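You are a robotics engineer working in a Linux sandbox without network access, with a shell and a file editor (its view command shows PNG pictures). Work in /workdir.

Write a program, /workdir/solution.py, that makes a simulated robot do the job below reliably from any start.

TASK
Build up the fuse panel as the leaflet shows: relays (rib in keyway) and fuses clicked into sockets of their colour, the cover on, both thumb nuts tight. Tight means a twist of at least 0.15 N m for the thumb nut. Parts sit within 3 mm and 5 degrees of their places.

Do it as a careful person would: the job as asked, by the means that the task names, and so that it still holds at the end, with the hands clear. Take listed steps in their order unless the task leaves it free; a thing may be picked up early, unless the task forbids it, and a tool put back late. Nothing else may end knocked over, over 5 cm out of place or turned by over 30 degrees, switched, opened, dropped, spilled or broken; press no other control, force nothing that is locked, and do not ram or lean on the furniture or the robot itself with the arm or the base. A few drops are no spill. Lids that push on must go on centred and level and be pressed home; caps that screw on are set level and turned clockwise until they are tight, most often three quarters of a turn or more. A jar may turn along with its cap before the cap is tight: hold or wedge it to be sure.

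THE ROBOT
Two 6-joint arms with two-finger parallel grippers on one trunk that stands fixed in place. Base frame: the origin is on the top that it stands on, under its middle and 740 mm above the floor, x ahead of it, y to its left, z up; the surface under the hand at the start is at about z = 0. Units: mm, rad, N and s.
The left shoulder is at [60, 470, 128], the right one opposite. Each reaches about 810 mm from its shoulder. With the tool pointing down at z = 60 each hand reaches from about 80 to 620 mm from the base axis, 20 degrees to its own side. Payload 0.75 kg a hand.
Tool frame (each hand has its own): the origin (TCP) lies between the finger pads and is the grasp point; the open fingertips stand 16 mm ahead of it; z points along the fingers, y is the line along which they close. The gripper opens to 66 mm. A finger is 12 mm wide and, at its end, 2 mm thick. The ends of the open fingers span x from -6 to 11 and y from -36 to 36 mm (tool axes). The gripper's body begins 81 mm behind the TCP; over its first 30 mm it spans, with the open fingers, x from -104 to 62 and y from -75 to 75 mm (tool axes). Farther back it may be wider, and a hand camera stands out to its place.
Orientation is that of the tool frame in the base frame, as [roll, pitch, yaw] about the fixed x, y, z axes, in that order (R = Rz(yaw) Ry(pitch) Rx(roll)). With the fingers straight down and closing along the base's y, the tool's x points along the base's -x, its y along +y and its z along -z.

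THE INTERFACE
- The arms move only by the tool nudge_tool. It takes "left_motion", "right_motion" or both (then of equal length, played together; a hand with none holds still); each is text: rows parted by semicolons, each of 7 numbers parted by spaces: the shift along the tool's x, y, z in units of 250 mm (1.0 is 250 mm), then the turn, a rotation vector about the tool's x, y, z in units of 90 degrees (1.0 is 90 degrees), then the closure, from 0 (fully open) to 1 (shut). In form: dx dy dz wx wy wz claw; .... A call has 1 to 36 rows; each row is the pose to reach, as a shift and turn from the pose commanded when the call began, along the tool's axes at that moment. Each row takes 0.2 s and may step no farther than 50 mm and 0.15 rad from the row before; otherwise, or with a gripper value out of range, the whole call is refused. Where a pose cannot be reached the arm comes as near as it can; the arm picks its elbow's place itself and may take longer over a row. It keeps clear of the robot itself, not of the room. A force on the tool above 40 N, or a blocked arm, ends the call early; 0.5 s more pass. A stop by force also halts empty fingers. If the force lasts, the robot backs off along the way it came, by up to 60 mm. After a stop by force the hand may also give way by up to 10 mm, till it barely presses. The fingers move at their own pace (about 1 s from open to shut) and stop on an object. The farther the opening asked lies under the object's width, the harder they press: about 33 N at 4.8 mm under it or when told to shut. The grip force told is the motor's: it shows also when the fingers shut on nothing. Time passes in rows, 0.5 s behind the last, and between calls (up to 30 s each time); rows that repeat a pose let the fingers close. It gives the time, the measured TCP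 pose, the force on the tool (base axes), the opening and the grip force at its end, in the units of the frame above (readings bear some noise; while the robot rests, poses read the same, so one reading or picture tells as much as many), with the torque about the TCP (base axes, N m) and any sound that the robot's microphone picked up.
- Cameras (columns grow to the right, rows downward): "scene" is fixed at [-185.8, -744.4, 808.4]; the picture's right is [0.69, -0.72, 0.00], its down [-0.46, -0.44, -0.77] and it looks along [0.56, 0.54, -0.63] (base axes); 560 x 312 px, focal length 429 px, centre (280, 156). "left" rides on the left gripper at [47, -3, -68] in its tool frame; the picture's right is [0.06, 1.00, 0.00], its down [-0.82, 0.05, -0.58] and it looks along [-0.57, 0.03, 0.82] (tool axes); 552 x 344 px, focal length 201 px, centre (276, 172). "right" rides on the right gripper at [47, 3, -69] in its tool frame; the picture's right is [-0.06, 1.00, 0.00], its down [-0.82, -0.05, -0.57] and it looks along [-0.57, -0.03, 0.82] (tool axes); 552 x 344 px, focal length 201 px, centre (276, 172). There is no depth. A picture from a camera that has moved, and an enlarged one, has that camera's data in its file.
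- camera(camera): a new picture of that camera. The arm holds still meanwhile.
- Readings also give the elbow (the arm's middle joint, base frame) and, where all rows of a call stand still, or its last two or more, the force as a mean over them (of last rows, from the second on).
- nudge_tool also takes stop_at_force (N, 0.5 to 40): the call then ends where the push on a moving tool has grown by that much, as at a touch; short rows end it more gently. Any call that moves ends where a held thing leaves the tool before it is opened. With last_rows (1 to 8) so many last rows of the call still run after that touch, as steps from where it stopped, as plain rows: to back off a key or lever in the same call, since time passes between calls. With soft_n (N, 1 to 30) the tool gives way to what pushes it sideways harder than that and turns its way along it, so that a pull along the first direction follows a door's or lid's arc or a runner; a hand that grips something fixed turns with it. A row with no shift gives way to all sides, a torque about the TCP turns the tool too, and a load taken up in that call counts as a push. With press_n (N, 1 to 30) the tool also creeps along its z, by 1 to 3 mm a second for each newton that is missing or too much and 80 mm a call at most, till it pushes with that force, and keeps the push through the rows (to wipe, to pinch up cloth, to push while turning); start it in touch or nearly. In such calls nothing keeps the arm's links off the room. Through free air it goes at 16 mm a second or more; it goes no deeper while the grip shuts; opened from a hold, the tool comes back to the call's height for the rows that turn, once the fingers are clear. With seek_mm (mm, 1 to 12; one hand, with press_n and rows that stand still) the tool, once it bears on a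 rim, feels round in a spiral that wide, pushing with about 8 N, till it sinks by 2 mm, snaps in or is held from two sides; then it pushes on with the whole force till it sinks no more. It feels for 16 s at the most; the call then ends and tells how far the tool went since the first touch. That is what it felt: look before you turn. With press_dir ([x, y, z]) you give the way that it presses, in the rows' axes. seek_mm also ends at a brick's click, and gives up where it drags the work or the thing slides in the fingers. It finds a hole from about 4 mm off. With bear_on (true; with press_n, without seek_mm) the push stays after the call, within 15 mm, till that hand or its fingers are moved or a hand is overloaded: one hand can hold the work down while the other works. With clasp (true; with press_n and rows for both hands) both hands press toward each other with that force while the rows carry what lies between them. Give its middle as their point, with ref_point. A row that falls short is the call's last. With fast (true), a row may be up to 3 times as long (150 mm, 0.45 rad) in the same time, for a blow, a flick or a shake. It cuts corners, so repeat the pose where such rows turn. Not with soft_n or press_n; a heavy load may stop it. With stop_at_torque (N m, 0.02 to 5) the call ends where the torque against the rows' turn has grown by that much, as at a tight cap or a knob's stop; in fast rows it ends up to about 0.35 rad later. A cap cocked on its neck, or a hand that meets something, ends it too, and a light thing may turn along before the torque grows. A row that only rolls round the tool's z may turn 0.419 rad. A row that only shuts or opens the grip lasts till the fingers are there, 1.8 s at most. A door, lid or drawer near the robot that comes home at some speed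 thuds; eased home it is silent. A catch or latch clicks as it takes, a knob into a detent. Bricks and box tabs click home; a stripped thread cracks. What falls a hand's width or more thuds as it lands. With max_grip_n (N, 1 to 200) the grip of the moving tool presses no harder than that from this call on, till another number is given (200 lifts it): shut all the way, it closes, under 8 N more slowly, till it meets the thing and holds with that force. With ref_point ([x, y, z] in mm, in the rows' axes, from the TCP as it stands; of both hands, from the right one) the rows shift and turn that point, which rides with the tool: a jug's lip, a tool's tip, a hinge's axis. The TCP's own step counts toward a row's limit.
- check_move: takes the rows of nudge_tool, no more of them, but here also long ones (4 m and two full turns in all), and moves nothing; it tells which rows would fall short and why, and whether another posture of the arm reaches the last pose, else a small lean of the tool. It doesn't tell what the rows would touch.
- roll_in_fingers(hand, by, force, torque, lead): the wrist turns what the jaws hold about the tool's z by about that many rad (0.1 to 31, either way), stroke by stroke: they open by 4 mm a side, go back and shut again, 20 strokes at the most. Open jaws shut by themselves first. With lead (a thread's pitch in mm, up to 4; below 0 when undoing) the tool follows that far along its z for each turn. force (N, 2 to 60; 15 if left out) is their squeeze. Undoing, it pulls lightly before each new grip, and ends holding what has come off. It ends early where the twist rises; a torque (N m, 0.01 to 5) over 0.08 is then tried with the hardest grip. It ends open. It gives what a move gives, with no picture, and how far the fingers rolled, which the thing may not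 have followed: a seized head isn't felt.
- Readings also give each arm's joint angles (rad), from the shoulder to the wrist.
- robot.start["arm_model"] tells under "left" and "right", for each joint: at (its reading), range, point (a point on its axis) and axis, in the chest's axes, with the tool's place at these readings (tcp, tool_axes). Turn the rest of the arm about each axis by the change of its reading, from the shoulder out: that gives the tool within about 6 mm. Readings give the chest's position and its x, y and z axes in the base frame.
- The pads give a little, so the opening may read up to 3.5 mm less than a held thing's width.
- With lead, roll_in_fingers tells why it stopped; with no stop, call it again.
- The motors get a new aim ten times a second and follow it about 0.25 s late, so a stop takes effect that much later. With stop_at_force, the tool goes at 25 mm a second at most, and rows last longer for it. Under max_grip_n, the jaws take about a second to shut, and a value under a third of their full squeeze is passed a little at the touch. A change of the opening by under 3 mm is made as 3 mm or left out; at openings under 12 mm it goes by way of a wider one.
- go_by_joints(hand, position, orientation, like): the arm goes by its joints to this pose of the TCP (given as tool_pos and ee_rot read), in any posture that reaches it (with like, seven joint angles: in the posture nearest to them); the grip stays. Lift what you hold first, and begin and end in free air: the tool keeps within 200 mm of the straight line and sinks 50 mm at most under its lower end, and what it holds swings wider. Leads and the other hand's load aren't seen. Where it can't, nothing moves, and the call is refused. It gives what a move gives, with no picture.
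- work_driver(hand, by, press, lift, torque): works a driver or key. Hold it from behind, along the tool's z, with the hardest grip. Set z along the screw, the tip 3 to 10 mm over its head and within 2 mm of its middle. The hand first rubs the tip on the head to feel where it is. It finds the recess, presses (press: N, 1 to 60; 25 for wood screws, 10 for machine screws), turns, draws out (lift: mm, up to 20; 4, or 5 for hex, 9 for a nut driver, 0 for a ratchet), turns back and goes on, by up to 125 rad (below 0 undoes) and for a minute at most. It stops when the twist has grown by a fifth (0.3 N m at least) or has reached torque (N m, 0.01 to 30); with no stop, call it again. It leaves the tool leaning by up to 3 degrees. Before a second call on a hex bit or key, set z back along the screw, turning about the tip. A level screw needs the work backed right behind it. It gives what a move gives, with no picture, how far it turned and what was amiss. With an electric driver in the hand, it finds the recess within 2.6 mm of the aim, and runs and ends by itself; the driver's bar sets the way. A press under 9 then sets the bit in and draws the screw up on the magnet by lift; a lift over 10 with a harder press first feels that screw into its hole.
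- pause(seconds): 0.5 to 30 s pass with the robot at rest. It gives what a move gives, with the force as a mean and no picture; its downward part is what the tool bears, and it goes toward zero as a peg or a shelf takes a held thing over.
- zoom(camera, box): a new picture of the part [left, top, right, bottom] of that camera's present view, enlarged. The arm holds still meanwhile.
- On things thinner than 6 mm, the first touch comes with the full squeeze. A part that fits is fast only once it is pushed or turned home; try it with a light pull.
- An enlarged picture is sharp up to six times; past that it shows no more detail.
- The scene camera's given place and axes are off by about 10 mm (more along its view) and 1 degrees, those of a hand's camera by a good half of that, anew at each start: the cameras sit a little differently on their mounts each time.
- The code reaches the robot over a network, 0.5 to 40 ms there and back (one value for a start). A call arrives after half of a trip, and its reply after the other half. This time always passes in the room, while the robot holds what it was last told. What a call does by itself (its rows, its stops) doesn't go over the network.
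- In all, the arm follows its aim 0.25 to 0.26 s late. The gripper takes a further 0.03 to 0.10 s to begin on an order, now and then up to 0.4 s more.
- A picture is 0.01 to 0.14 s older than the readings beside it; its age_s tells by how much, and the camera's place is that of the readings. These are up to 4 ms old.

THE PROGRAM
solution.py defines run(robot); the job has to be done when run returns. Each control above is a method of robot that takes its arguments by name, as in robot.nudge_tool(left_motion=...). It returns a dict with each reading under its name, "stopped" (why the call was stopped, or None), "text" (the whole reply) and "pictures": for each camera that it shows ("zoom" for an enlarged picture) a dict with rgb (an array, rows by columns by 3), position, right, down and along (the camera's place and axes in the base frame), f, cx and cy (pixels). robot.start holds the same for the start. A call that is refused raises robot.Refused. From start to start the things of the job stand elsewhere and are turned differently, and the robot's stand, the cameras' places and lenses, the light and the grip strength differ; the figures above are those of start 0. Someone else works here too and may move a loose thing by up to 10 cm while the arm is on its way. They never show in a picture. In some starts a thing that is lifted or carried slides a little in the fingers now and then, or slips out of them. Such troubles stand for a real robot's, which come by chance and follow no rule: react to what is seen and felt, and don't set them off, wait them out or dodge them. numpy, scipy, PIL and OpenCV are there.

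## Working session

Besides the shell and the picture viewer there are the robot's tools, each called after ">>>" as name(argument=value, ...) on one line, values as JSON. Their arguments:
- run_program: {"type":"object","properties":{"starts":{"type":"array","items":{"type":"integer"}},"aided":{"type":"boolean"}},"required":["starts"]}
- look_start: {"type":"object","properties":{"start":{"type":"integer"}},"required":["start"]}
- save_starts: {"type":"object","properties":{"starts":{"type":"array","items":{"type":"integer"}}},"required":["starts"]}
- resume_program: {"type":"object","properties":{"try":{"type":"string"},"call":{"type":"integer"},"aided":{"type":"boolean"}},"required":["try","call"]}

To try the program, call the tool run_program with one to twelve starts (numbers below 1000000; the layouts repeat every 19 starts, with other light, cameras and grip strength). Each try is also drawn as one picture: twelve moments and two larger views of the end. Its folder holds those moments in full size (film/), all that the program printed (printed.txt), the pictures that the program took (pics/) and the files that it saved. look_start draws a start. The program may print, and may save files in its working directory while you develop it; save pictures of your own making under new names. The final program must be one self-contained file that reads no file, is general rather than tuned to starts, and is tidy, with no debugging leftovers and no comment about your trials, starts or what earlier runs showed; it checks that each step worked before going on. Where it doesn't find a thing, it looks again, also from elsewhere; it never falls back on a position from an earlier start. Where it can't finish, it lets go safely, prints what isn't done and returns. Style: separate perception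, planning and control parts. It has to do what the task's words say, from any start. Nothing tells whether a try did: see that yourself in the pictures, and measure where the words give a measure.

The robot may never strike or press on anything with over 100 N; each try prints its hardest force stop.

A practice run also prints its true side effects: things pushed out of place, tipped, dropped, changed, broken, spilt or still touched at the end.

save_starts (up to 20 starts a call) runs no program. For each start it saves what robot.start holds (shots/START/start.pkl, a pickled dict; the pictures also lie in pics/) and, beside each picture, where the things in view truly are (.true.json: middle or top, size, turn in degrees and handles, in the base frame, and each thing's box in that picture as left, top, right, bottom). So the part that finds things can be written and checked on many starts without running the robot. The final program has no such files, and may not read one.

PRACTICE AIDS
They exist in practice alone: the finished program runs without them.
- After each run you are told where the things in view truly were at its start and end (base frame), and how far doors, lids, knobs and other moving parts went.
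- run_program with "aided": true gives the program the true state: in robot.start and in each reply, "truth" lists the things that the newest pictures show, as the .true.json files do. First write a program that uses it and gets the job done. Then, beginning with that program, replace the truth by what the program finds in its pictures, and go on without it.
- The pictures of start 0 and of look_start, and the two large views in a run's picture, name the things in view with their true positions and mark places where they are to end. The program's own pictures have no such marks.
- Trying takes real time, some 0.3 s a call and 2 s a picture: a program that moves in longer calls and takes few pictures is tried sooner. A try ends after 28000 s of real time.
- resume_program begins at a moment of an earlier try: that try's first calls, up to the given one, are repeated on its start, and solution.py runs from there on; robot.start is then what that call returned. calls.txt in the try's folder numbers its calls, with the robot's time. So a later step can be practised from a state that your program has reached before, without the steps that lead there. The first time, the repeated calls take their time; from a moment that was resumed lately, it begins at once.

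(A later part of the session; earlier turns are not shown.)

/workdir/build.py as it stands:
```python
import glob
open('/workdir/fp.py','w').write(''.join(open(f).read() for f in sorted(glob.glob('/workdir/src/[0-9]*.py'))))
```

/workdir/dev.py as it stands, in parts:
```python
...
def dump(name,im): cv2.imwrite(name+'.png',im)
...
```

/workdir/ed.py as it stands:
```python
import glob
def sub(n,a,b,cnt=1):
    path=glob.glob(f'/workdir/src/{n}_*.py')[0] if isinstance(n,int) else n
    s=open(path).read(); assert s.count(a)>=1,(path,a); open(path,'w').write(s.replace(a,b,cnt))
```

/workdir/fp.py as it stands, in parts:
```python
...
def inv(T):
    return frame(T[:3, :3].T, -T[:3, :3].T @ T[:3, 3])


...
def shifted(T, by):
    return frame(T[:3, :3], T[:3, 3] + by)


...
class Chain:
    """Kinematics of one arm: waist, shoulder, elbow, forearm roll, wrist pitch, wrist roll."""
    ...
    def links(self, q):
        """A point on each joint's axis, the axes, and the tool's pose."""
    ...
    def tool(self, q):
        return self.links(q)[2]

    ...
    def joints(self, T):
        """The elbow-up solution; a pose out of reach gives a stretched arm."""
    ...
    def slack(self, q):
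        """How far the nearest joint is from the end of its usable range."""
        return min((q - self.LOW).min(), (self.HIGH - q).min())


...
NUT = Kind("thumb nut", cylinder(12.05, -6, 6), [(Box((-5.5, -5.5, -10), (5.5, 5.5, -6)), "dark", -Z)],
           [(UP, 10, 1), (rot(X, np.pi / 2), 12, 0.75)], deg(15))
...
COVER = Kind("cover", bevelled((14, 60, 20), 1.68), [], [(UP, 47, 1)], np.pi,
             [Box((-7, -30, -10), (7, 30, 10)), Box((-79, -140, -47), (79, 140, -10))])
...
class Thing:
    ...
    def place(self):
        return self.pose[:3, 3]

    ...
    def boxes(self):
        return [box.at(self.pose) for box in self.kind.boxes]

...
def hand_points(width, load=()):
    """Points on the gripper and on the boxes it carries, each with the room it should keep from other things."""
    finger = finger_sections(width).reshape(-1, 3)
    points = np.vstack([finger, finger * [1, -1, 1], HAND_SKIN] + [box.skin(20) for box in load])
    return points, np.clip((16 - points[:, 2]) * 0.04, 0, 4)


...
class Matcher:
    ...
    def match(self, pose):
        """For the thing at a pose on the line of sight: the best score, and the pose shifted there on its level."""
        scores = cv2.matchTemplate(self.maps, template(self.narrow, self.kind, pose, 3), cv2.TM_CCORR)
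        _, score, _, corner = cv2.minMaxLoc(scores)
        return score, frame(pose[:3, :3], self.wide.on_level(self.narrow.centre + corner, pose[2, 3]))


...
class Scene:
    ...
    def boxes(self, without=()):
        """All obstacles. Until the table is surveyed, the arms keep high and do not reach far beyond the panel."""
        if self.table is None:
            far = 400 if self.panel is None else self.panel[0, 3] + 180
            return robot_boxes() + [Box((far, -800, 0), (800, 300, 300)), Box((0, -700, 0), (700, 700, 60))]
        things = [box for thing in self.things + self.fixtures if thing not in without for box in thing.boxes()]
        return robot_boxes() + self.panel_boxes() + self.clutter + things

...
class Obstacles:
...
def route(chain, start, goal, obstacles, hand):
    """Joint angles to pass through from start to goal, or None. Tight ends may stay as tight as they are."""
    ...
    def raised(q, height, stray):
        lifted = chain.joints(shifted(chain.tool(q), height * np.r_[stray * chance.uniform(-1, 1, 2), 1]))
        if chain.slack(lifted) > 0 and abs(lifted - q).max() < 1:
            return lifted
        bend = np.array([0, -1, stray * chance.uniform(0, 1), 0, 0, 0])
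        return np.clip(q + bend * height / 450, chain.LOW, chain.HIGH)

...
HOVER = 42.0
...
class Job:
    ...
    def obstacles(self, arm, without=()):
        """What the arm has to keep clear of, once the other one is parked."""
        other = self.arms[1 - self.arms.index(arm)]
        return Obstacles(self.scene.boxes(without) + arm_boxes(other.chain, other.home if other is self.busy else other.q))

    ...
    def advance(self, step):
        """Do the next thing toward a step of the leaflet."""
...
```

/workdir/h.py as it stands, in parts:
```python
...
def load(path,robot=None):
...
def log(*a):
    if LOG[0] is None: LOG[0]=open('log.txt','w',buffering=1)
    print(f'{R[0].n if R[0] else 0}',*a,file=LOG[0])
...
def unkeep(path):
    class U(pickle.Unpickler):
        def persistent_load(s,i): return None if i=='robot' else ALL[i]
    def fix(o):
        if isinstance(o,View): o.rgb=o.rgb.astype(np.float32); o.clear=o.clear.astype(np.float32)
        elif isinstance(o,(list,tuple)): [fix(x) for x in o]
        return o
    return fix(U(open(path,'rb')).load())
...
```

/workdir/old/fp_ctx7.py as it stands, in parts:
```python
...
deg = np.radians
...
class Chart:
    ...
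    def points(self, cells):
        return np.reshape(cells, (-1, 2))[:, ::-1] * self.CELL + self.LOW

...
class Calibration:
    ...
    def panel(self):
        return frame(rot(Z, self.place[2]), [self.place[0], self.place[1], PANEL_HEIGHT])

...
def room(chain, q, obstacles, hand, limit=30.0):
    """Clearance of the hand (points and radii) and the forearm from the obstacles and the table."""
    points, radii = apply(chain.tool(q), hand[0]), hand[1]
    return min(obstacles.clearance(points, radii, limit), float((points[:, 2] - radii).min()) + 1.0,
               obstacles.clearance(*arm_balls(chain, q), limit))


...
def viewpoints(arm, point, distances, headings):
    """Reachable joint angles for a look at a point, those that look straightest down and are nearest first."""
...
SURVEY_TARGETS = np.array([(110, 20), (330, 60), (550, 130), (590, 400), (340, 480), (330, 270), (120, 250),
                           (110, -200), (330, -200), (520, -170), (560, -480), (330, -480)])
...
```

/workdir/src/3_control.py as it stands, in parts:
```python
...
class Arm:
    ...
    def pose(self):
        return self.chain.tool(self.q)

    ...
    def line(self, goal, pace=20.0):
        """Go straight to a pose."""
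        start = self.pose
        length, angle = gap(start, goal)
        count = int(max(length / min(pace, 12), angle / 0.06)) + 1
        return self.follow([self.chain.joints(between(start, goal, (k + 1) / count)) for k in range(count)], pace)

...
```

```bash
cd /workdir; for d in runs/03[56]_start*; do echo -n "$d: "; grep -E "roll 4.1|screw [TF]" $d/log.txt | sed -E 's/^[0-9]+ +//; s/roll 4.1 (\[[^]]*\]) q5 ([-0-9.]+).*/\n   start \2/; s/screw (.)[a-z]+ ([0-9.]+) \[ *([-0-9.]+) +([-0-9.]+) +([-0-9.]+) *\] ([0-9.]+) ([-0-9.]+)/| \1 \2 (\3 \4 \5) w\6 q\7/' | tr '\n' ' ' | sed 's/   start/\n   start/g'; echo; done; sed -n 1436,1445p runs/036_start74/calls.txt | cut -c1-200; cat src/1_geometry.py
```

```text
runs/035_start47:  
   start 2.648 | F 10.402 (274.3 -173.9 91.3) w35.6 q0.46 | F 10.402 (271.2 -173.4 90.4) w35.6 q1.4 | F 10.402 (273.3 -173.6 90.4) w35.6 q2.35 | T 3.613 (274. -171.5 94.7) w65.5 q-0.23  
   start 2.536 | F 10.402 (273. 73. 85.6) w55.6 q0.41 | F 7.522 (274.9 74.4 85.4) w55.4 q2.62 | F 10.402 (273.9 73.1 86.5) w65.9 q0.41 | T 4.765 (271.1 70.6 89.9) w55.4 q1.15 
runs/035_start53: 
runs/035_start57:  
   start 2.658 | F 10.402 (277. -172.2 91.1) w35.6 q0.46 | F 10.402 (276.8 -172.8 91.7) w35.8 q1.4 | F 10.402 (277.6 -172.2 85.6) w35.6 q2.36 | T 2.74 (275. -170.5 85.5) w56.3 q1.65  
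   start 2.504 | F 10.402 (279.6 74.7 88.7) w36.6 q0.31 | F 10.402 (279.2 75. 87.7) w35.8 q1.26 | F 7.679 (279.1 78.4 84.7) w28.6 q-0.62 | T 5.027 (279.2 74.8 92.6) w35.4 q1.05 
runs/035_start59:  
   start 2.559 | F 10.402 (277.6 -69.1 89.7) w35.5 q0.37 | F 10.402 (277.2 -70.2 85.) w55.8 q1.46 | F 10.402 (279.3 -69.8 84.7) w36.6 q2.39 | T 3.857 (286.2 -63.2 84.5) w65.6 q0.43  
   start 2.617 | F 8.988 (267.7 179. 84.3) w65.8 q2.63 | F 10.402 (274.5 179.2 90.2) w36.6 q0.44 | F 5.428 (272.2 176.7 85.8) w65.8 q2.8 | F 2.478 (273.8 176.7 85.1) w65.9 q2.82 | F 0.192 (274.1 174.6 85.6) w65.9 q3.06 | T 7.47 (273.3 174.2 98.4) w65.4 q1.06 
runs/035_start62:  
   start 2.659 | F 10.402 (271.6 -172.5 90.5) w35.6 q0.46 | F 10.402 (272.4 -172.5 91.4) w35.6 q1.41 | F 10.402 (272.5 -172.5 87.3) w35.6 q2.37 | T 1.466 (274.3 -172.4 90.) w55.2 q0.6  
   start 2.451 | F 10.402 (273.8 75.2 88.9) w55.6 q0.3 | F 10.402 (273.4 74.8 89.4) w35.6 q1.24 | F 10.402 (273.2 74.5 86.2) w55.6 q2.18 | T 1.937 (276. 76.8 86.2) w66.0 q1.35 
runs/035_start64:  
   start 2.454 | F 9.599 (275. 75.2 100.8) w66.1 q2.61 | F 9.425 (268.3 79.3 85.8) w65.8 q2.56 | F 10.402 (275. 76.4 90.3) w55.6 q0.36 | T 3.683 (273.3 73.6 90.2) w66.1 q0.94  
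   start 2.652 | F 10.402 (275.3 -172. 91.1) w35.3 q0.45 | F 10.402 (275.6 -171. 88.4) w35.7 q1.4 | F 10.402 (276. -170.8 86.1) w66.1 q2.35 | T 5.969 (276.3 -172.4 90.9) w36.4 q2.01 
runs/035_start67:  
   start 2.685 | F 10.402 (225.5 -222.7 90.7) w36.2 q0.49 | F 10.402 (225.1 -222.9 87.3) w37.0 q1.44 | F 10.402 (226.1 -222. 89.8) w37.0 q2.39 | T 1.798 (224.9 -221.9 90.6) w36.5 q1.3  
   start 2.689 | F 9.425 (226.3 24.7 94.1) w65.9 q2.8 | F 7.156 (226.8 24.8 84.3) w57.0 q2.61 | F 3.735 (224.9 29.2 84.6) w22.7 q2.56 | F 10.402 (227.2 26.7 85.) w65.3 q0.35 | T 2.601 (226.3 25. 86.4) w55.6 q2.43 
runs/035_start68:  
   start 2.632 | F 10.402 (280. -170.5 92.3) w35.6 q0.43 | F 10.402 (280.5 -170.7 91.) w35.6 q1.38 | F 10.402 (281.1 -172.3 84.5) w55.7 q2.33 | T 2.967 (279.3 -169.8 85.3) w55.2 q1.63  
   start 2.481 | F 10.402 (275.2 75.3 88.9) w66.0 q0.29 | F 10.402 (277.1 77.9 90.4) w35.6 q1.25 | F 10.402 (277.2 77.1 85.2) w35.6 q2.2 | T 1.955 (277.9 79.7 89.9) w36.1 q0.86 
runs/036_start70:  
   start 2.689 | F 10.402 (274.3 -172.8 92.3) w36.8 q0.5 | F 8.552 (275.5 -174.2 86.6) w66.1 q2.73 | F 9.425 (275. -173.5 85.8) w66.1 q2.69 | T 4.782 (279.2 -172.7 87.2) w35.3 q0.85  
   start 2.495 | F 10.402 (273.2 71.2 90.7) w66.1 q0.3 | F 10.402 (275.2 73.5 85.2) w65.8 q1.24 | F 10.402 (277.1 74.2 86.6) w55.6 q2.2 | T 3.962 (273.8 82.1 86.1) w66.1 q0.16 
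runs/036_start71:  
   start 2.641 | F 10.402 (233.1 -222.6 91.9) w65.9 q0.45 | F 10.402 (233.4 -222.2 89.6) w36.5 q1.4 | F 10.402 (233.6 -222.3 89.8) w56.1 q2.51 | T 4.294 (233.9 -222.6 90.9) w36.3 q0.5  
   start 2.669  
   start 2.664 | F 10.402 (234.8 23.7 84.7) w65.9 q0.44 | F 8.552 (232.2 26.4 85.4) w65.9 q2.68 | F 9.425 (232. 22.6 87.6) w65.5 q2.87 | F 4.102 (235.9 27.2 89.) w65.9 q2.67 | T 4.59 (232.1 25.5 90.4) w65.9 q1.3 
runs/036_start73:  
   start 2.51 | F 10.402 (275.6 -74.7 88.4) w35.6 q0.32 | F 10.402 (276.5 -73.8 88.) w35.6 q1.27 | F 9.599 (278.9 -74.8 84.2) w55.6 q2.45 | T 2.653 (275.7 -72.4 86.3) w65.8 q1.79  
   start 2.583 | F 10.402 (273.8 174.5 92.1) w35.6 q0.39 | F 10.402 (274.9 174.4 91.3) w55.6 q1.35 | F 10.402 (273.5 174.9 88.6) w55.9 q2.42 | T 1.972 (276.8 175.8 91.) w36.2 q1.48 
runs/036_start74:  
   start 2.546 | F 10.402 (279.7 -224.8 91.6) w37.2 q0.36 | F 10.402 (279.7 -224.7 89.2) w36.0 q1.32 | F 10.402 (280.1 -226.1 88.9) w35.6 q2.25 | T 2.025 (277.4 -223.6 92.) w36.0 q1.32  
   start 2.579 | F 9.425 (289. 20.6 85.1) w66.0 q2.68 | F 9.25 (281.9 23.4 85.6) w66.0 q2.54 | F 3.857 (282.3 22.3 92.7) w66.0 q2.52 | F 4.835 (283. 24.1 98.1) w66.0 q2.52 | F 4.206 (283.9 22.5 84.9) w65.6 q2.5 | F 2.461 (285.1 37.7 98.) w0.0 q3.01 | F 2.915 (288.8 27.1 89.7) w36.4 q2.77 | F 0.75 (277.7 34.8 86.7) w16.0 q2.33 | F 3.683 (274.9 28.7 85.3) w24.0 q-0.64 | T 2.513 (283.4 23.8 97.9) w36.4 q1.32 
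runs/036_start75:  
   start 2.662 | F 10.402 (277.2 -171.9 90.4) w36.6 q0.47 | F 10.402 (276.2 -171.3 88.8) w35.6 q1.42 | F 10.402 (278.5 -172.6 88.7) w35.6 q2.37 | T 1.676 (276.8 -173.6 90.6) w36.2 q1.16  
   start 2.47 | F 10.402 (276.5 75.2 89.5) w35.6 q0.27 | F 10.402 (276.7 74.6 90.1) w35.6 q1.22 | F 10.402 (277.2 74.6 87.1) w66.0 q2.22 | T 2.199 (276.6 73.4 92.9) w66.0 q0.31 
runs/036_start79:  
   start 2.614 | F 10.402 (278.4 -174.7 85.7) w35.6 q0.42 | F 10.402 (281.4 -174.6 85.8) w66.0 q1.36 | F 10.402 (279.2 -173.8 89.4) w35.6 q2.3 | T 2.705 (278.5 -172.9 90.2) w56.4 q1.3  
   start 2.472 | F 10.402 (279.4 74.6 89.1) w35.6 q0.28 | F 10.402 (275.6 72.1 85.2) w66.0 q1.23 | F 10.402 (277.8 75. 85.4) w66.0 q2.37 | T 3.665 (279.4 75.3 91.9) w35.6 q0.25 
runs/036_start82:  
   start 2.557 | F 10.402 (276.7 -223.9 90.6) w37.0 q0.35 | F 10.402 (276.3 -223.9 87.) w36.7 q1.29 | F 10.402 (275.4 -224.3 85.8) w35.4 q2.25 | T 1.798 (274.6 -223.1 90.9) w35.4 q1.16  
   start 2.572 | F 10.402 (275.1 22.4 86.1) w65.9 q1.42 | F 6.493 (275.5 25.4 100.1) w65.9 q2.99 | F 3.805 (276.6 24.5 84.) w65.9 q2.63 | F 10.402 (274.8 24.3 96.9) w65.9 q0.42 | T 2.635 (277.5 25.1 86.9) w56.4 q0.68 
runs/036_start88:  
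   start 2.66 | F 7.627 (267.1 -178.2 84.3) w65.8 q2.59 | F 10.402 (269.2 -176.9 94.5) w65.9 q0.38 | F 10.402 (269.5 -176.9 87.5) w35.5 q1.34 | T 6.754 (269. -176.6 89.7) w55.4 q0.83  
   start 2.465 | F 10.402 (271. 72. 91.5) w35.5 q0.28 | F 10.402 (270.8 71. 91.) w35.5 q1.23 | F 1.047 (271.1 74.7 84.7) w29.0 q-0.89 | F 10.402 (271.4 71.7 90.8) w35.5 q0.06 | T 2.443 (276. 70.2 90.) w35.7 q2.33 
1436 2035.1 s nudge_tool
1437 2036.8 s nudge_tool
1438 2104.3 s roll_in_fingers
1439 2105.6 s nudge_tool
1440 2106.4 s go_by_joints
1441 2107.1 s nudge_tool
1442 2191.3 s roll_in_fingers
1443 2192.7 s nudge_tool
1444 2193.4 s go_by_joints
1445 2194.4 s nudge_tool
"""Builds up the fuse panel: relays, fuses, cover and thumb nuts.

The file has five parts: geometry, the shapes of the things, control of one arm,
perception, planning, and the job that ties them together. Units: mm, rad, N.
"""
import collections
import contextlib
import copy
import functools
import itertools

import cv2
import numpy as np
from scipy.optimize import least_squares
from scipy.spatial import ConvexHull
from scipy.spatial.transform import Rotation


# ======================================================================================
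# Geometry and kinematics
# ======================================================================================

X, Y, Z = np.eye(3)
DOWN = np.diag([-1.0, 1.0, -1.0])
deg = np.radians


def rot(axis, angle):
    return cv2.Rodrigues(np.asarray(axis, float) * angle)[0]


def frame(R=None, p=None):
    T = np.eye(4)
    if R is not None:
        T[:3, :3] = R
    if p is not None:
        T[:3, 3] = p
    return T


def inv(T):
    return frame(T[:3, :3].T, -T[:3, :3].T @ T[:3, 3])


def apply(T, points):
    return np.asarray(points) @ T[:3, :3].T + T[:3, 3]


def shifted(T, by):
    return frame(T[:3, :3], T[:3, 3] + by)


def twist(v):
    """Pose from a shift and a rotation vector."""
    return frame(rot(v[3:], 1.0), v[:3])


def rotvec(R):
    return Rotation.from_matrix(R).as_rotvec()


def untwist(T):
    return np.r_[T[:3, 3], rotvec(T[:3, :3])]


def between(A, B, share):
    turn = rotvec(A[:3, :3].T @ B[:3, :3])
    return frame(A[:3, :3] @ rot(turn, share), A[:3, 3] + share * (B[:3, 3] - A[:3, 3]))


def norm(v):
    return np.linalg.norm(v, axis=-1)


def gap(A, B):
    """Distance and angle between two poses."""
    cosine = (np.trace(A[:3, :3].T @ B[:3, :3]) - 1) / 2
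    return norm(A[:3, 3] - B[:3, 3]), np.arccos(np.clip(cosine, -1, 1))


class Chain:
    """Kinematics of one arm: waist, shoulder, elbow, forearm roll, wrist pitch, wrist roll."""

    UPPER, BEND, FORE, HAND = 305.9, 0.196, 300.0, 199.75
    LOW = np.array([-2.9, -1.7, 0.36, -2.9, 0.2, -2.93])
    HIGH = np.array([2.9, 1.17, 2.65, 2.9, 2.1, 2.93])

    def __init__(self, shoulder):
        self.shoulder = np.array(shoulder, float)

    def links(self, q):
        """A point on each joint's axis, the axes, and the tool's pose."""
        waist = rot(Z, q[0])
        elbow = self.shoulder + waist @ rot(Y, q[1] + self.BEND)[:, 2] * self.UPPER
        fore = waist @ rot(Y, q[1] + q[2])
        wrist = elbow + fore[:, 2] * self.FORE
        rolled = fore @ rot(Z, q[3])
        R = rolled @ rot(Y, q[4]) @ rot(Z, q[5])
        points = np.array([self.shoulder, self.shoulder, elbow, wrist, wrist, wrist])
        axes = np.array([Z, waist[:, 1], waist[:, 1], fore[:, 2], rolled[:, 1], R[:, 2]])
        return points, axes, frame(R, wrist + R[:, 2] * self.HAND)

    def tool(self, q):
        return self.links(q)[2]

    def jacobian(self, q):
        points, axes, T = self.links(q)
        return np.c_[np.cross(axes, T[:3, 3] - points), axes].T

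    def joints(self, T):
        """The elbow-up solution; a pose out of reach gives a stretched arm."""
        w = T[:3, 3] - T[:3, 2] * self.HAND - self.shoulder
        a, b = self.UPPER, self.FORE
        elbow = np.arccos(np.clip((w @ w - a * a - b * b) / (2 * a * b), -1, 1))
        upper = np.arctan2(np.hypot(w[0], w[1]), w[2]) - np.arctan2(b * np.sin(elbow), a + b * np.cos(elbow))
        waist = np.arctan2(w[1], w[0])
        M = (rot(Z, waist) @ rot(Y, upper + elbow)).T @ T[:3, :3]
        return np.array([waist, upper - self.BEND, elbow + self.BEND, np.arctan2(M[1, 2], M[0, 2]),
                         np.arccos(np.clip(M[2, 2], -1, 1)), np.arctan2(M[2, 1], -M[2, 0])])

    def slack(self, q):
        """How far the nearest joint is from the end of its usable range."""
        return min((q - self.LOW).min(), (self.HIGH - q).min())
```

```bash
cd /workdir; cat > t24.py <<'E'
"""peak carry heights from sends.pkl + log"""
from h import *
import re,glob,sys
allp=[]
for d in sorted(glob.glob(sys.argv[1])):
    S=unkeep(d+'/sends.pkl'); L=open(d+'/log.txt').read().splitlines()
    spans=[]; 
    for l in L:
        n=int(l.split()[0])
        if ' take ' in l: what=l
        if re.match(r'\d+   width',l): spans.append((n,what))
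    out=[]
    for n,what in spans:
        side='left' if ' left cost' in what else 'right'
        c=Chain(np.array([60,470*(1 if side=='left' else -1),128.]))
        zs=[c.tool(q+off)[2,3] for m,s,aim,q,F,T,off in S if n<m<=n+3 and s==side]
        out.append(int(max(zs)))
    print(d,out); allp+=out
print(np.percentile(allp,[25,50,75,90,100]))
E
python3 t24.py 'runs/036_start7[04]'; grep -v -E "settle|press" runs/036_start70/log.txt | grep -E "update|take blue fuse" | awk '$1>1185' | cut -c1-200 | head -20; cat dev.py | head -60
```

```text
runs/036_start70 [68, 103, 60, 105, 65, 105, 68, 103, 66, 102, 101, 104, 59, 98, 59, 105, 60, 101, 61, 101, 102, 61, 104, 61, 102, 60, 98, 200, 62, 99, 61, 100, 149, 143, 141]
runs/036_start74 [65, 101, 70, 102, 69, 102, 65, 102, 63, 102, 94, 100, 101, 99, 59, 100, 64, 102, 96, 63, 102, 58, 106, 70, 101, 59, 100, 64, 101, 345, 151, 142, 140]
[ 64.75 100.   102.   140.3  345.  ]
1189   update 0.6s ['yef 0.91 [348 286   5]'] missing ['blue fuse']
1314   update 10.2s ['blf 0.90 [312 107   4]', 'dat 0.76 [ 111 -108   10]', 'dat 0.63 [ 395 -164   10]', 'dac 0.51 [ 447 -464   47]'] missing []
1320   update 2.2s ['blf 0.91 [312 106   5]'] missing []
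1320  take blue fuse [312. 106.   5.] left cost 3.0 open 48 tilt 20 -> [130. 100.   4.]
1339  take blue fuse [130. 100.   4.] left cost 0.9 open 43 tilt 49 -> blue fuse in row 3, place 5 from the right
1391   update 0.2s ['dac 0.51 [ 447 -464   47]'] missing []
1433   update 1.6s ['dat 0.91 [ 394 -165   10]'] missing []
1487   update 0.2s ['dat 0.87 [ 111 -107   10]'] missing []
from fp import *
import json,glob,pickle,sys,os,time
np.set_printoptions(suppress=True,linewidth=200,precision=2,legacy='1.25')
def pic(path):
    d=json.load(open(path[:-4]+'.json')); d['rgb']=cv2.imread(path)[:,:,::-1]; return d
def bgr(view,scale=1,gamma=1):
    im=(255*np.clip(view.rgb[:,:,::-1].astype(np.float32)/255,0,1)**gamma).astype(np.uint8)
    return cv2.resize(im,None,fx=scale,fy=scale,interpolation=cv2.INTER_CUBIC if scale>1 else cv2.INTER_AREA)
def dots(im,view,P,col=(0,255,255),r=1):
    s=im.shape[1]/view.size[0]
    for u in (view.pixels(np.atleast_2d(P))+.5)*s-.5:
        if abs(u).max()<5000: cv2.circle(im,tuple(int(v*16) for v in u),int(16*r),col,-1,cv2.LINE_AA,4)
    return im
def wire(im,view,box,col=(0,255,255)):
    s=im.shape[1]/view.size[0]; C=box.corners()
    if view.depth(C).min()<5: return im
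    u=(((view.pixels(C)+.5)*s-.5)*16).astype(int)
    for i in range(8):
        for b in (1,2,4):
            if not i&b: cv2.line(im,tuple(map(int,u[i])),tuple(map(int,u[i|b])),col,1,cv2.LINE_AA,4)
    return im
def text(im,s,y=14): cv2.putText(im,s,(3,y),0,.45,(0,0,0),3); cv2.putText(im,s,(3,y),0,.45,(0,255,255),1); return im
def sheet(ims,cols,out='/workdir/tmp/g.png'):
    H=max(i.shape[0] for i in ims);W=max(i.shape[1] for i in ims)
    ims=[cv2.copyMakeBorder(i,0,H-i.shape[0],0,W-i.shape[1],cv2.BORDER_CONSTANT) for i in ims]
    while len(ims)%cols: ims.append(np.zeros_like(ims[0]))
    cv2.imwrite(out,np.vstack([np.hstack(ims[i:i+cols]) for i in range(0,len(ims),cols)]))
def data(run,s):
    d=pickle.load(open(f'/workdir/runs/{run:03d}_start{s}/data.pkl','rb'))
    for v in [v for vs in d['survey'] for v in vs]+[v for t,vs in d['close'] for v in vs]: v.rgb=v.rgb.astype(np.float32); v.clear=getattr(v,'clear',np.ones(v.rgb.shape[:2],np.float32))
    return d
def loadlog(d):
    out=[]
    with open(d+'/log.pkl','rb') as f:
        while True:
            try: out.append(pickle.load(f))
            except EOFError: return out
def mosaic(views,xr,yr,z=0,s=1,grid=50,T=np.eye(4),gamma=1):
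    x=np.arange(xr[1],xr[0],-1/s); y=np.arange(yr[1],yr[0],-1/s)
    P=apply(T,np.stack(np.broadcast_arrays(x[:,None],y[None,:],z),-1)); out=np.zeros(P.shape,np.float32); best=np.full(P.shape[:2],1e9)
    for v in views:
        uv=v.pixels(P); d=norm(P[...,:2]-v.eye[:2])/v.eye[2]
        ok=v.holds(uv)&(v.depth(P)>10)&(d<best)
        if hasattr(v,'tool'):
            m=np.zeros(v.rgb.shape[:2],np.uint8); F=finger_sections(v.width)
            for sg in (1,-1): cv2.fillConvexPoly(m,cv2.convexHull(v.pixels(apply(v.tool,F[:11].reshape(-1,3)*[1,sg,1])).astype(np.int32)),1)
            ok&=sample(cv2.dilate(m,np.ones((9,9))),uv)==0
        out[ok]=sample(v.rgb,uv)[ok]; best[ok]=d[ok]
    im=(255*np.clip(out/255,0,1)**gamma).astype(np.uint8)[:,:,::-1].copy()
    for t in range(int(np.ceil(xr[0]/grid))*grid,int(xr[1]),grid):
        u=min(int(round((xr[1]-t)*s)),len(x)-1); im[u,::5]=(0,255,255); cv2.putText(im,str(t),(2,u+4),0,.35,(0,255,255))
    for t in range(int(np.ceil(yr[0]/grid))*grid,int(yr[1]),grid):
        u=min(int(round((yr[1]-t)*s)),len(y)-1); im[::5,u]=(0,255,255); cv2.putText(im,str(t),(u-10,10),0,.35,(0,255,255))
    return im

def show(view,thing,size=40,cell=.35,label=''):
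    sp=view.spotlight(thing.place,size,cell); im=bgr(sp)
    for b in thing.boxes(): wire(im,sp,b)
    return text(im,label)
def centre(th):
```

```bash
cd /workdir; export OMP_NUM_THREADS=1 OPENBLAS_NUM_THREADS=1; cat > t25.py <<'E'
"""collect carry routing problems from states -> tmp/carries.pkl"""
from h import *
import re,glob,sys
class Got(Exception): pass
def take(job,m): raise Got(m)
Job.take=take
out=[]
for d in sorted(glob.glob(sys.argv[1])):
    for l in open(d+'/log.txt'):
        if ' take ' in l:
            n=int(l.split()[0]); job,_=load(f'{d}/state{n:04d}.pkl')
            step=next(s for s in job.scene.steps if not all(p.fast for p in s))
            try: job.advance(step)
            except Got as g: m=g.args[0]
            except Exception as e: print(d,n,repr(e)); continue
            arm=m.arm; job.scene.things.remove(m.thing); load_=Thing(m.thing.kind,m.thing.colour,inv(m.hold.tool))
            a=arm.chain.joints(shifted(m.thing.pose@m.hold.tool,HOVER*Z))
            g=m.goal if m.place is None else shifted(m.goal,(20*(m.thing.kind is COVER)+(m.place.started if m.thing.kind is NUT else 0))*Z-18*X)
            b=arm.chain.joints(shifted(g@m.hold.tool,HOVER*Z))
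            job.busy=[x for x in job.arms if x is not arm][0]
            out.append((d,n,str(m.thing),arm.chain,a,b,job.obstacles(arm),hand_points(round(m.hold.width),tuple(load_.boxes()))))
pickle.dump(out,open(sys.argv[2],'wb')); print(len(out))
E
(python3 t25.py 'runs/036_start7[0134]' tmp/carA.pkl & python3 t25.py 'runs/036_start[78][5928]' tmp/carB.pkl; wait)
cat > t26.py <<'E'
from h import *
C=pickle.load(open('tmp/carA.pkl','rb'))+pickle.load(open('tmp/carB.pkl','rb')); P_=[];t=time.time()
for d,n,name,chain,a,b,obs,hand in C:
    path=route(chain,a,b,obs,hand)
    if path is None: print(d,n,name,'NONE'); continue
    qs=[p+(q-p)*k for p,q in zip([a]+path,path) for k in np.linspace(0,1,12)]
    pts=np.array([chain.tool(q)[:3,3] for q in qs]); P_.append(pts[:,2].max())
    if pts[:,2].max()>float(sys.argv[1]): print(d,n,name,chain.shoulder[1],pts[0].round(),pts[-1].round(),'peak',pts[:,2].max().round(),'xmax',pts[:,0].max().round(),len(path),(b-a).round(1))
print(len(P_),np.percentile(P_,[10,25,50,75,90,97,100]),np.mean(P_),time.time()-t)
E
python3 t26.py 260
```

```text
137
139
runs/036_start70 262 purple relay 470.0 [440. 444.  66.] [ 129. -194.   66.] peak 466.0 xmax 473.0 3 [-1.7  0.6 -1.1  0.7 -0.2 -1.7]
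runs/036_start70 473 blue relay 470.0 [217. 420.  65.] [412.  47.  65.] peak 396.0 xmax 414.0 3 [-0.6  0.8 -1.1 -0.2 -0.2 -2. ]
runs/036_start70 968 orange fuse 470.0 [116. 108.  56.] [199.  43. 102.] peak 292.0 xmax 202.0 3 [ 0.2  0.3 -0.6 -0.2  0.4 -3.1]
runs/036_start70 1017 red fuse 470.0 [428. 128.  61.] [131.  99.  61.] peak 341.0 xmax 428.0 3 [-0.5 -0.   0.  -0.3  0.6  2.6]
runs/036_start70 1084 green fuse 470.0 [405. 269.  59.] [410.  47.  59.] peak 391.0 xmax 435.0 3 [-0.1  0.3 -0.5 -0.7 -0.  -3.7]
runs/036_start70 1391 dark cover -470.0 [ 449. -461.  100.] [258. -46. 151.] peak 419.0 xmax 450.0 3 [ 1.1  0.2 -0.5  0.   0.3  0.4]
runs/036_start71 181 blue relay 470.0 [505. 233.  66.] [364.  45.  66.] peak 362.0 xmax 509.0 3 [-0.9 -0.1  0.2  1.5 -0.3 -3.5]
runs/036_start71 312 white relay 470.0 [436. 386.  67.] [372.  37.  67.] peak 291.0 xmax 449.0 3 [-0.7  0.5 -0.8 -0.   0.3  2.2]
runs/036_start71 718 blue fuse 470.0 [376. 205.  59.] [370.   3.  59.] peak 295.0 xmax 387.0 3 [-0.3  0.5 -0.9  0.   0.4 -4.7]
runs/036_start71 1134 orange fuse -470.0 [  76. -108.   56.] [154.  -7. 102.] peak 370.0 xmax 162.0 3 [-0.2  0.3 -0.7  0.2  0.4  3. ]
runs/036_start71 1183 yellow fuse 470.0 [ 58. 317.  59.] [ 96. -96.  59.] peak 296.0 xmax 97.0 3 [ 0.4  1.  -1.5 -0.5  0.1 -2.3]
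runs/036_start71 1321 dark cover -470.0 [ 305. -559.  100.] [215. -95. 151.] peak 261.0 xmax 370.0 3 [ 1.5  0.4 -0.7  0.   0.3  0.7]
runs/036_start73 223 purple relay 469.8 [595. 379.  67.] [ 133. -100.   67.] peak 413.0 xmax 598.0 3 [-1.3  0.2 -0.3  0.   0.2 -1.4]
runs/036_start73 991 green fuse 469.8 [328. 548.  59.] [430. 197.  59.] peak 340.0 xmax 434.0 3 [-0.9  0.5 -0.7  0.   0.2  1.5]
runs/036_start74 462 white relay 469.9 [605. 226.  66.] [ 135. -174.   66.] peak 455.0 xmax 608.0 3 [-1.   0.2 -0.3  0.1  0.1 -0.1]
runs/036_start74 883 yellow fuse 469.9 [524. 285.  60.] [201. -82.  99.] peak 329.0 xmax 529.0 3 [-1.4 -0.1  0.   1.4 -0.4 -0.7]
runs/036_start74 1023 blue fuse -470.1 [ 116. -172.   56.] [205. -45. 102.] peak 382.0 xmax 212.0 3 [-0.2  0.1 -0.3 -0.3 -0.2  2.6]
runs/036_start74 1277 dark cover -470.1 [ 409. -484.  100.] [263. -98. 151.] peak 394.0 xmax 410.0 3 [ 1.1  0.2 -0.4  0.   0.3  0.2]
runs/036_start74 1304 dark cover -470.1 [ 421. -498.  100.] [263. -98. 151.] peak 394.0 xmax 422.0 3 [ 1.1  0.2 -0.4  0.   0.2 -0.1]
runs/036_start75 560 red fuse 470.0 [517. 380.  60.] [235. -31.  99.] peak 289.0 xmax 528.0 3 [-1.   0.1 -0.4 -0.2  0.1  3.5]
runs/036_start75 610 yellow fuse 470.0 [ 82. 179.  56.] [238.   6. 102.] peak 384.0 xmax 238.0 3 [ 0.4  0.2 -0.5  0.3 -0.2 -2.5]
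runs/036_start75 1058 blue fuse 470.0 [114. 140.  56.] [200.   6. 102.] peak 377.0 xmax 201.0 3 [ 0.2  0.3 -0.6  0.1  0.1 -2.8]
runs/036_start75 1103 yellow fuse 470.0 [502. 236.  61.] [430. 108.  61.] peak 271.0 xmax 502.0 3 [-0.2  0.1 -0.2 -0.3  0.2  1. ]
runs/036_start75 1169 orange fuse 470.0 [561. 244.  59.] [423.  34.  59.] peak 401.0 xmax 565.0 3 [-0.6  0.1 -0.2  0.6  0.1  4.3]
runs/036_start75 1258 dark cover -470.0 [ 356. -387.  100.] [259. -46. 150.] peak 260.0 xmax 374.0 3 [ 0.9  0.5 -0.8 -0.   0.4 -0.6]
runs/036_start79 378 purple relay 470.1 [563. 236.  65.] [159. 221.  65.] peak 398.0 xmax 566.0 3 [-0.7 -0.6  1.   0.2  0.1  1.4]
runs/036_start79 579 green fuse 470.1 [526. 313.  60.] [237.  43.  99.] peak 363.0 xmax 553.0 3 [-1.4 -0.1  0.   1.8  0.1 -0.7]
runs/036_start79 630 orange fuse 470.1 [229. 447.  60.] [ 237. -105.   99.] peak 343.0 xmax 400.0 3 [-2.   0.9 -1.8  1.3  0.1 -1.1]
runs/036_start79 842 green fuse 470.1 [522. 357.  60.] [199. -68.  99.] peak 420.0 xmax 527.0 3 [-1.4  0.5 -1.1  2.6  1.2 -0.7]
runs/036_start79 1029 blue fuse 470.1 [416.  37.  61.] [152. 140.  61.] peak 401.0 xmax 419.0 3 [-0.2 -0.4  0.6 -0.5  0.3  2.5]
runs/036_start79 1270 dark thumb nut -469.9 [ 559. -333.   64.] [ 261. -174.  141.] peak 331.0 xmax 562.0 3 [ 0.7 -0.6  0.6  0.  -0.   0.2]
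runs/036_start82 565 white relay 469.8 [651. 212.  67.] [109. 106.  67.] peak 356.0 xmax 651.0 3 [-0.8 -0.8  1.4 -0.5 -0.3  2. ]
runs/036_start82 697 green fuse 469.8 [397.  25.  60.] [233.  -8.  99.] peak 289.0 xmax 404.0 3 [-0.8 -0.2  0.1  1.7  0.1 -0.4]
runs/036_start82 746 red fuse 469.8 [540. 202.  61.] [233. -82.  98.] peak 429.0 xmax 575.0 3 [-0.9  0.4 -0.8  0.1  1.1  2.4]
runs/036_start82 1069 orange fuse -470.2 [ 116. -128.   56.] [198.  -8. 102.] peak 293.0 xmax 201.0 3 [-0.2  0.4 -0.8  0.2  0.5  3. ]
runs/036_start82 1392 dark cover -470.2 [ 429. -477.  100.] [258. -97. 151.] peak 393.0 xmax 430.0 3 [ 1.1  0.1 -0.3  0.   0.2 -0.2]
runs/036_start88 170 blue relay 470.0 [427. 226.  67.] [ 93. -62.  67.] peak 389.0 xmax 430.0 3 [-0.9  0.3 -0.5  0.   0.2  0.3]
runs/036_start88 743 green fuse 470.0 [423.  89.  59.] [133.  98.  59.] peak 281.0 xmax 426.0 3 [-0.6 -0.5  0.8 -0.  -0.3 -3.3]
runs/036_start88 878 orange fuse 470.0 [530. 260.  59.] [136.  96.  59.] peak 372.0 xmax 534.0 3 [-0.9 -0.1  0.1 -0.1  0.6  2.1]
runs/036_start88 1037 blue fuse -470.0 [ 116. -192.   56.] [194.   3. 102.] peak 292.0 xmax 196.0 3 [-0.2  0.3 -0.6 -0.3 -0.1  2.5]
runs/036_start88 1079 yellow fuse 470.0 [601. 265.  61.] [ 136. -194.   61.] peak 463.0 xmax 605.0 3 [-1.3  0.  -0.   0.6 -0.6 -1.4]
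runs/036_start88 1110 yellow fuse 470.0 [677. 375.  59.] [410.  47.  59.] peak 435.0 xmax 681.0 3 [-0.7 -0.3  0.5 -0.1 -0.2  0.2]
276 [102.51 137.54 171.05 211.64 335.67 400.81 466.43] 189.84599901465847 10.107520580291748
```

```bash
cd /workdir; export OMP_NUM_THREADS=1 OPENBLAS_NUM_THREADS=1; python3 - <<'E'
from ed import sub
sub(6,'''    def paths():
        yield [goal]
        for height, stray in zip((50, 110, 190, 280) * 8, [0] * 4 + [0.8] * 28):
            yield [raised(start, height, stray), raised(goal, height, stray), goal]
''','''    def level(a, b, stray):
        """Joint angles between a and b, with the wrist on a straight or bowed line."""
        first, last = (chain.links(q)[0][3] for q in (a, b))
        bow, pace, steps = stray * chance.uniform(-150, 150, 3) * [1, 1, 0], 3 ** (stray * chance.uniform(-1, 1)), []
        for share in (0.25, 0.5, 0.75):
            q, wrist = a + (b - a) * share ** pace, first + (last - first) * share + bow * np.sin(np.pi * share)
            tool = chain.tool(q)
            moved = chain.joints(shifted(tool, wrist - chain.links(q)[0][3]))
            steps.append(moved if chain.slack(moved) > 0 and abs(moved - q).max() < 1.2 else q)
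        return steps

    def paths():
        yield [goal]
        for height, stray in itertools.product((25, 55, 90, 140, 200, 280), [0] + [0.4, 1] * 8):
            a, b = raised(start, height, stray), raised(goal, height, stray)
            yield [a, *level(a, b, stray), b, goal]
''')
E
python3 build.py; python3 t26.py 240
```

```text
276 [ 84.03  91.86 125.3  154.29 166.2  189.85 234.16] 124.70717240777162 32.00991225242615
```

```bash
cd /workdir; export OMP_NUM_THREADS=1 OPENBLAS_NUM_THREADS=1; python3 - <<'E'
from ed import sub
sub(6,"(25, 55, 90, 140, 200, 280)","(50, 80, 120, 170, 230, 290)")
sub(6,'''            tool = chain.tool(q)
            moved = chain.joints(shifted(tool, wrist - chain.links(q)[0][3]))
''','''            points, _, tool = chain.links(q)
            moved = chain.joints(shifted(tool, wrist - points[3]))
''')
E
python3 build.py; python3 t26.py 240; cat > t27.py <<'E'
"""routes between random states' arm postures: how many fail, old vs new"""
from h import *
import glob,importlib.util
spec=importlib.util.spec_from_file_location('oldfp','old/fp_ctx7.py'); old=importlib.util.module_from_spec(spec); spec.loader.exec_module(old)
rng=np.random.default_rng(0); res=[]
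for d in sorted(glob.glob('runs/036_start*'))[::2]:
    fs=sorted(glob.glob(d+'/state*.pkl'))[1:]; job,_=load(fs[0])
    for arm in job.arms:
        job.busy=[x for x in job.arms if x is not arm][0]; obs=job.obstacles(arm); qs=[arm.home]
        for x,y in SURVEY_TARGETS:
            if (y>job.scene.panel[1,3])==(arm.sign>0):
                qs+=[q for q in viewpoints(arm,[x,y,0],(380,190),deg([0,180,90])) if room(arm.chain,q,obs,arm.hand)>=25][:8:4]
        for _ in range(15):
            i,j=rng.choice(len(qs),2,replace=False); r=[]
            for f in (old.route,route):
                t=time.time(); p=f(arm.chain,qs[i],qs[j],obs,arm.hand); r+=[p is None,time.time()-t]
            res.append(r)
res=np.array(res,float); print(len(res),res.mean(0),res.max(0))
E
python3 t27.py
```

```text
276 [102.51 112.41 149.29 151.64 182.43 200.5  211.86] 136.9021158100921 16.225761651992798
120 [0.   0.01 0.   0.01] [0.   0.06 0.   0.05]
```

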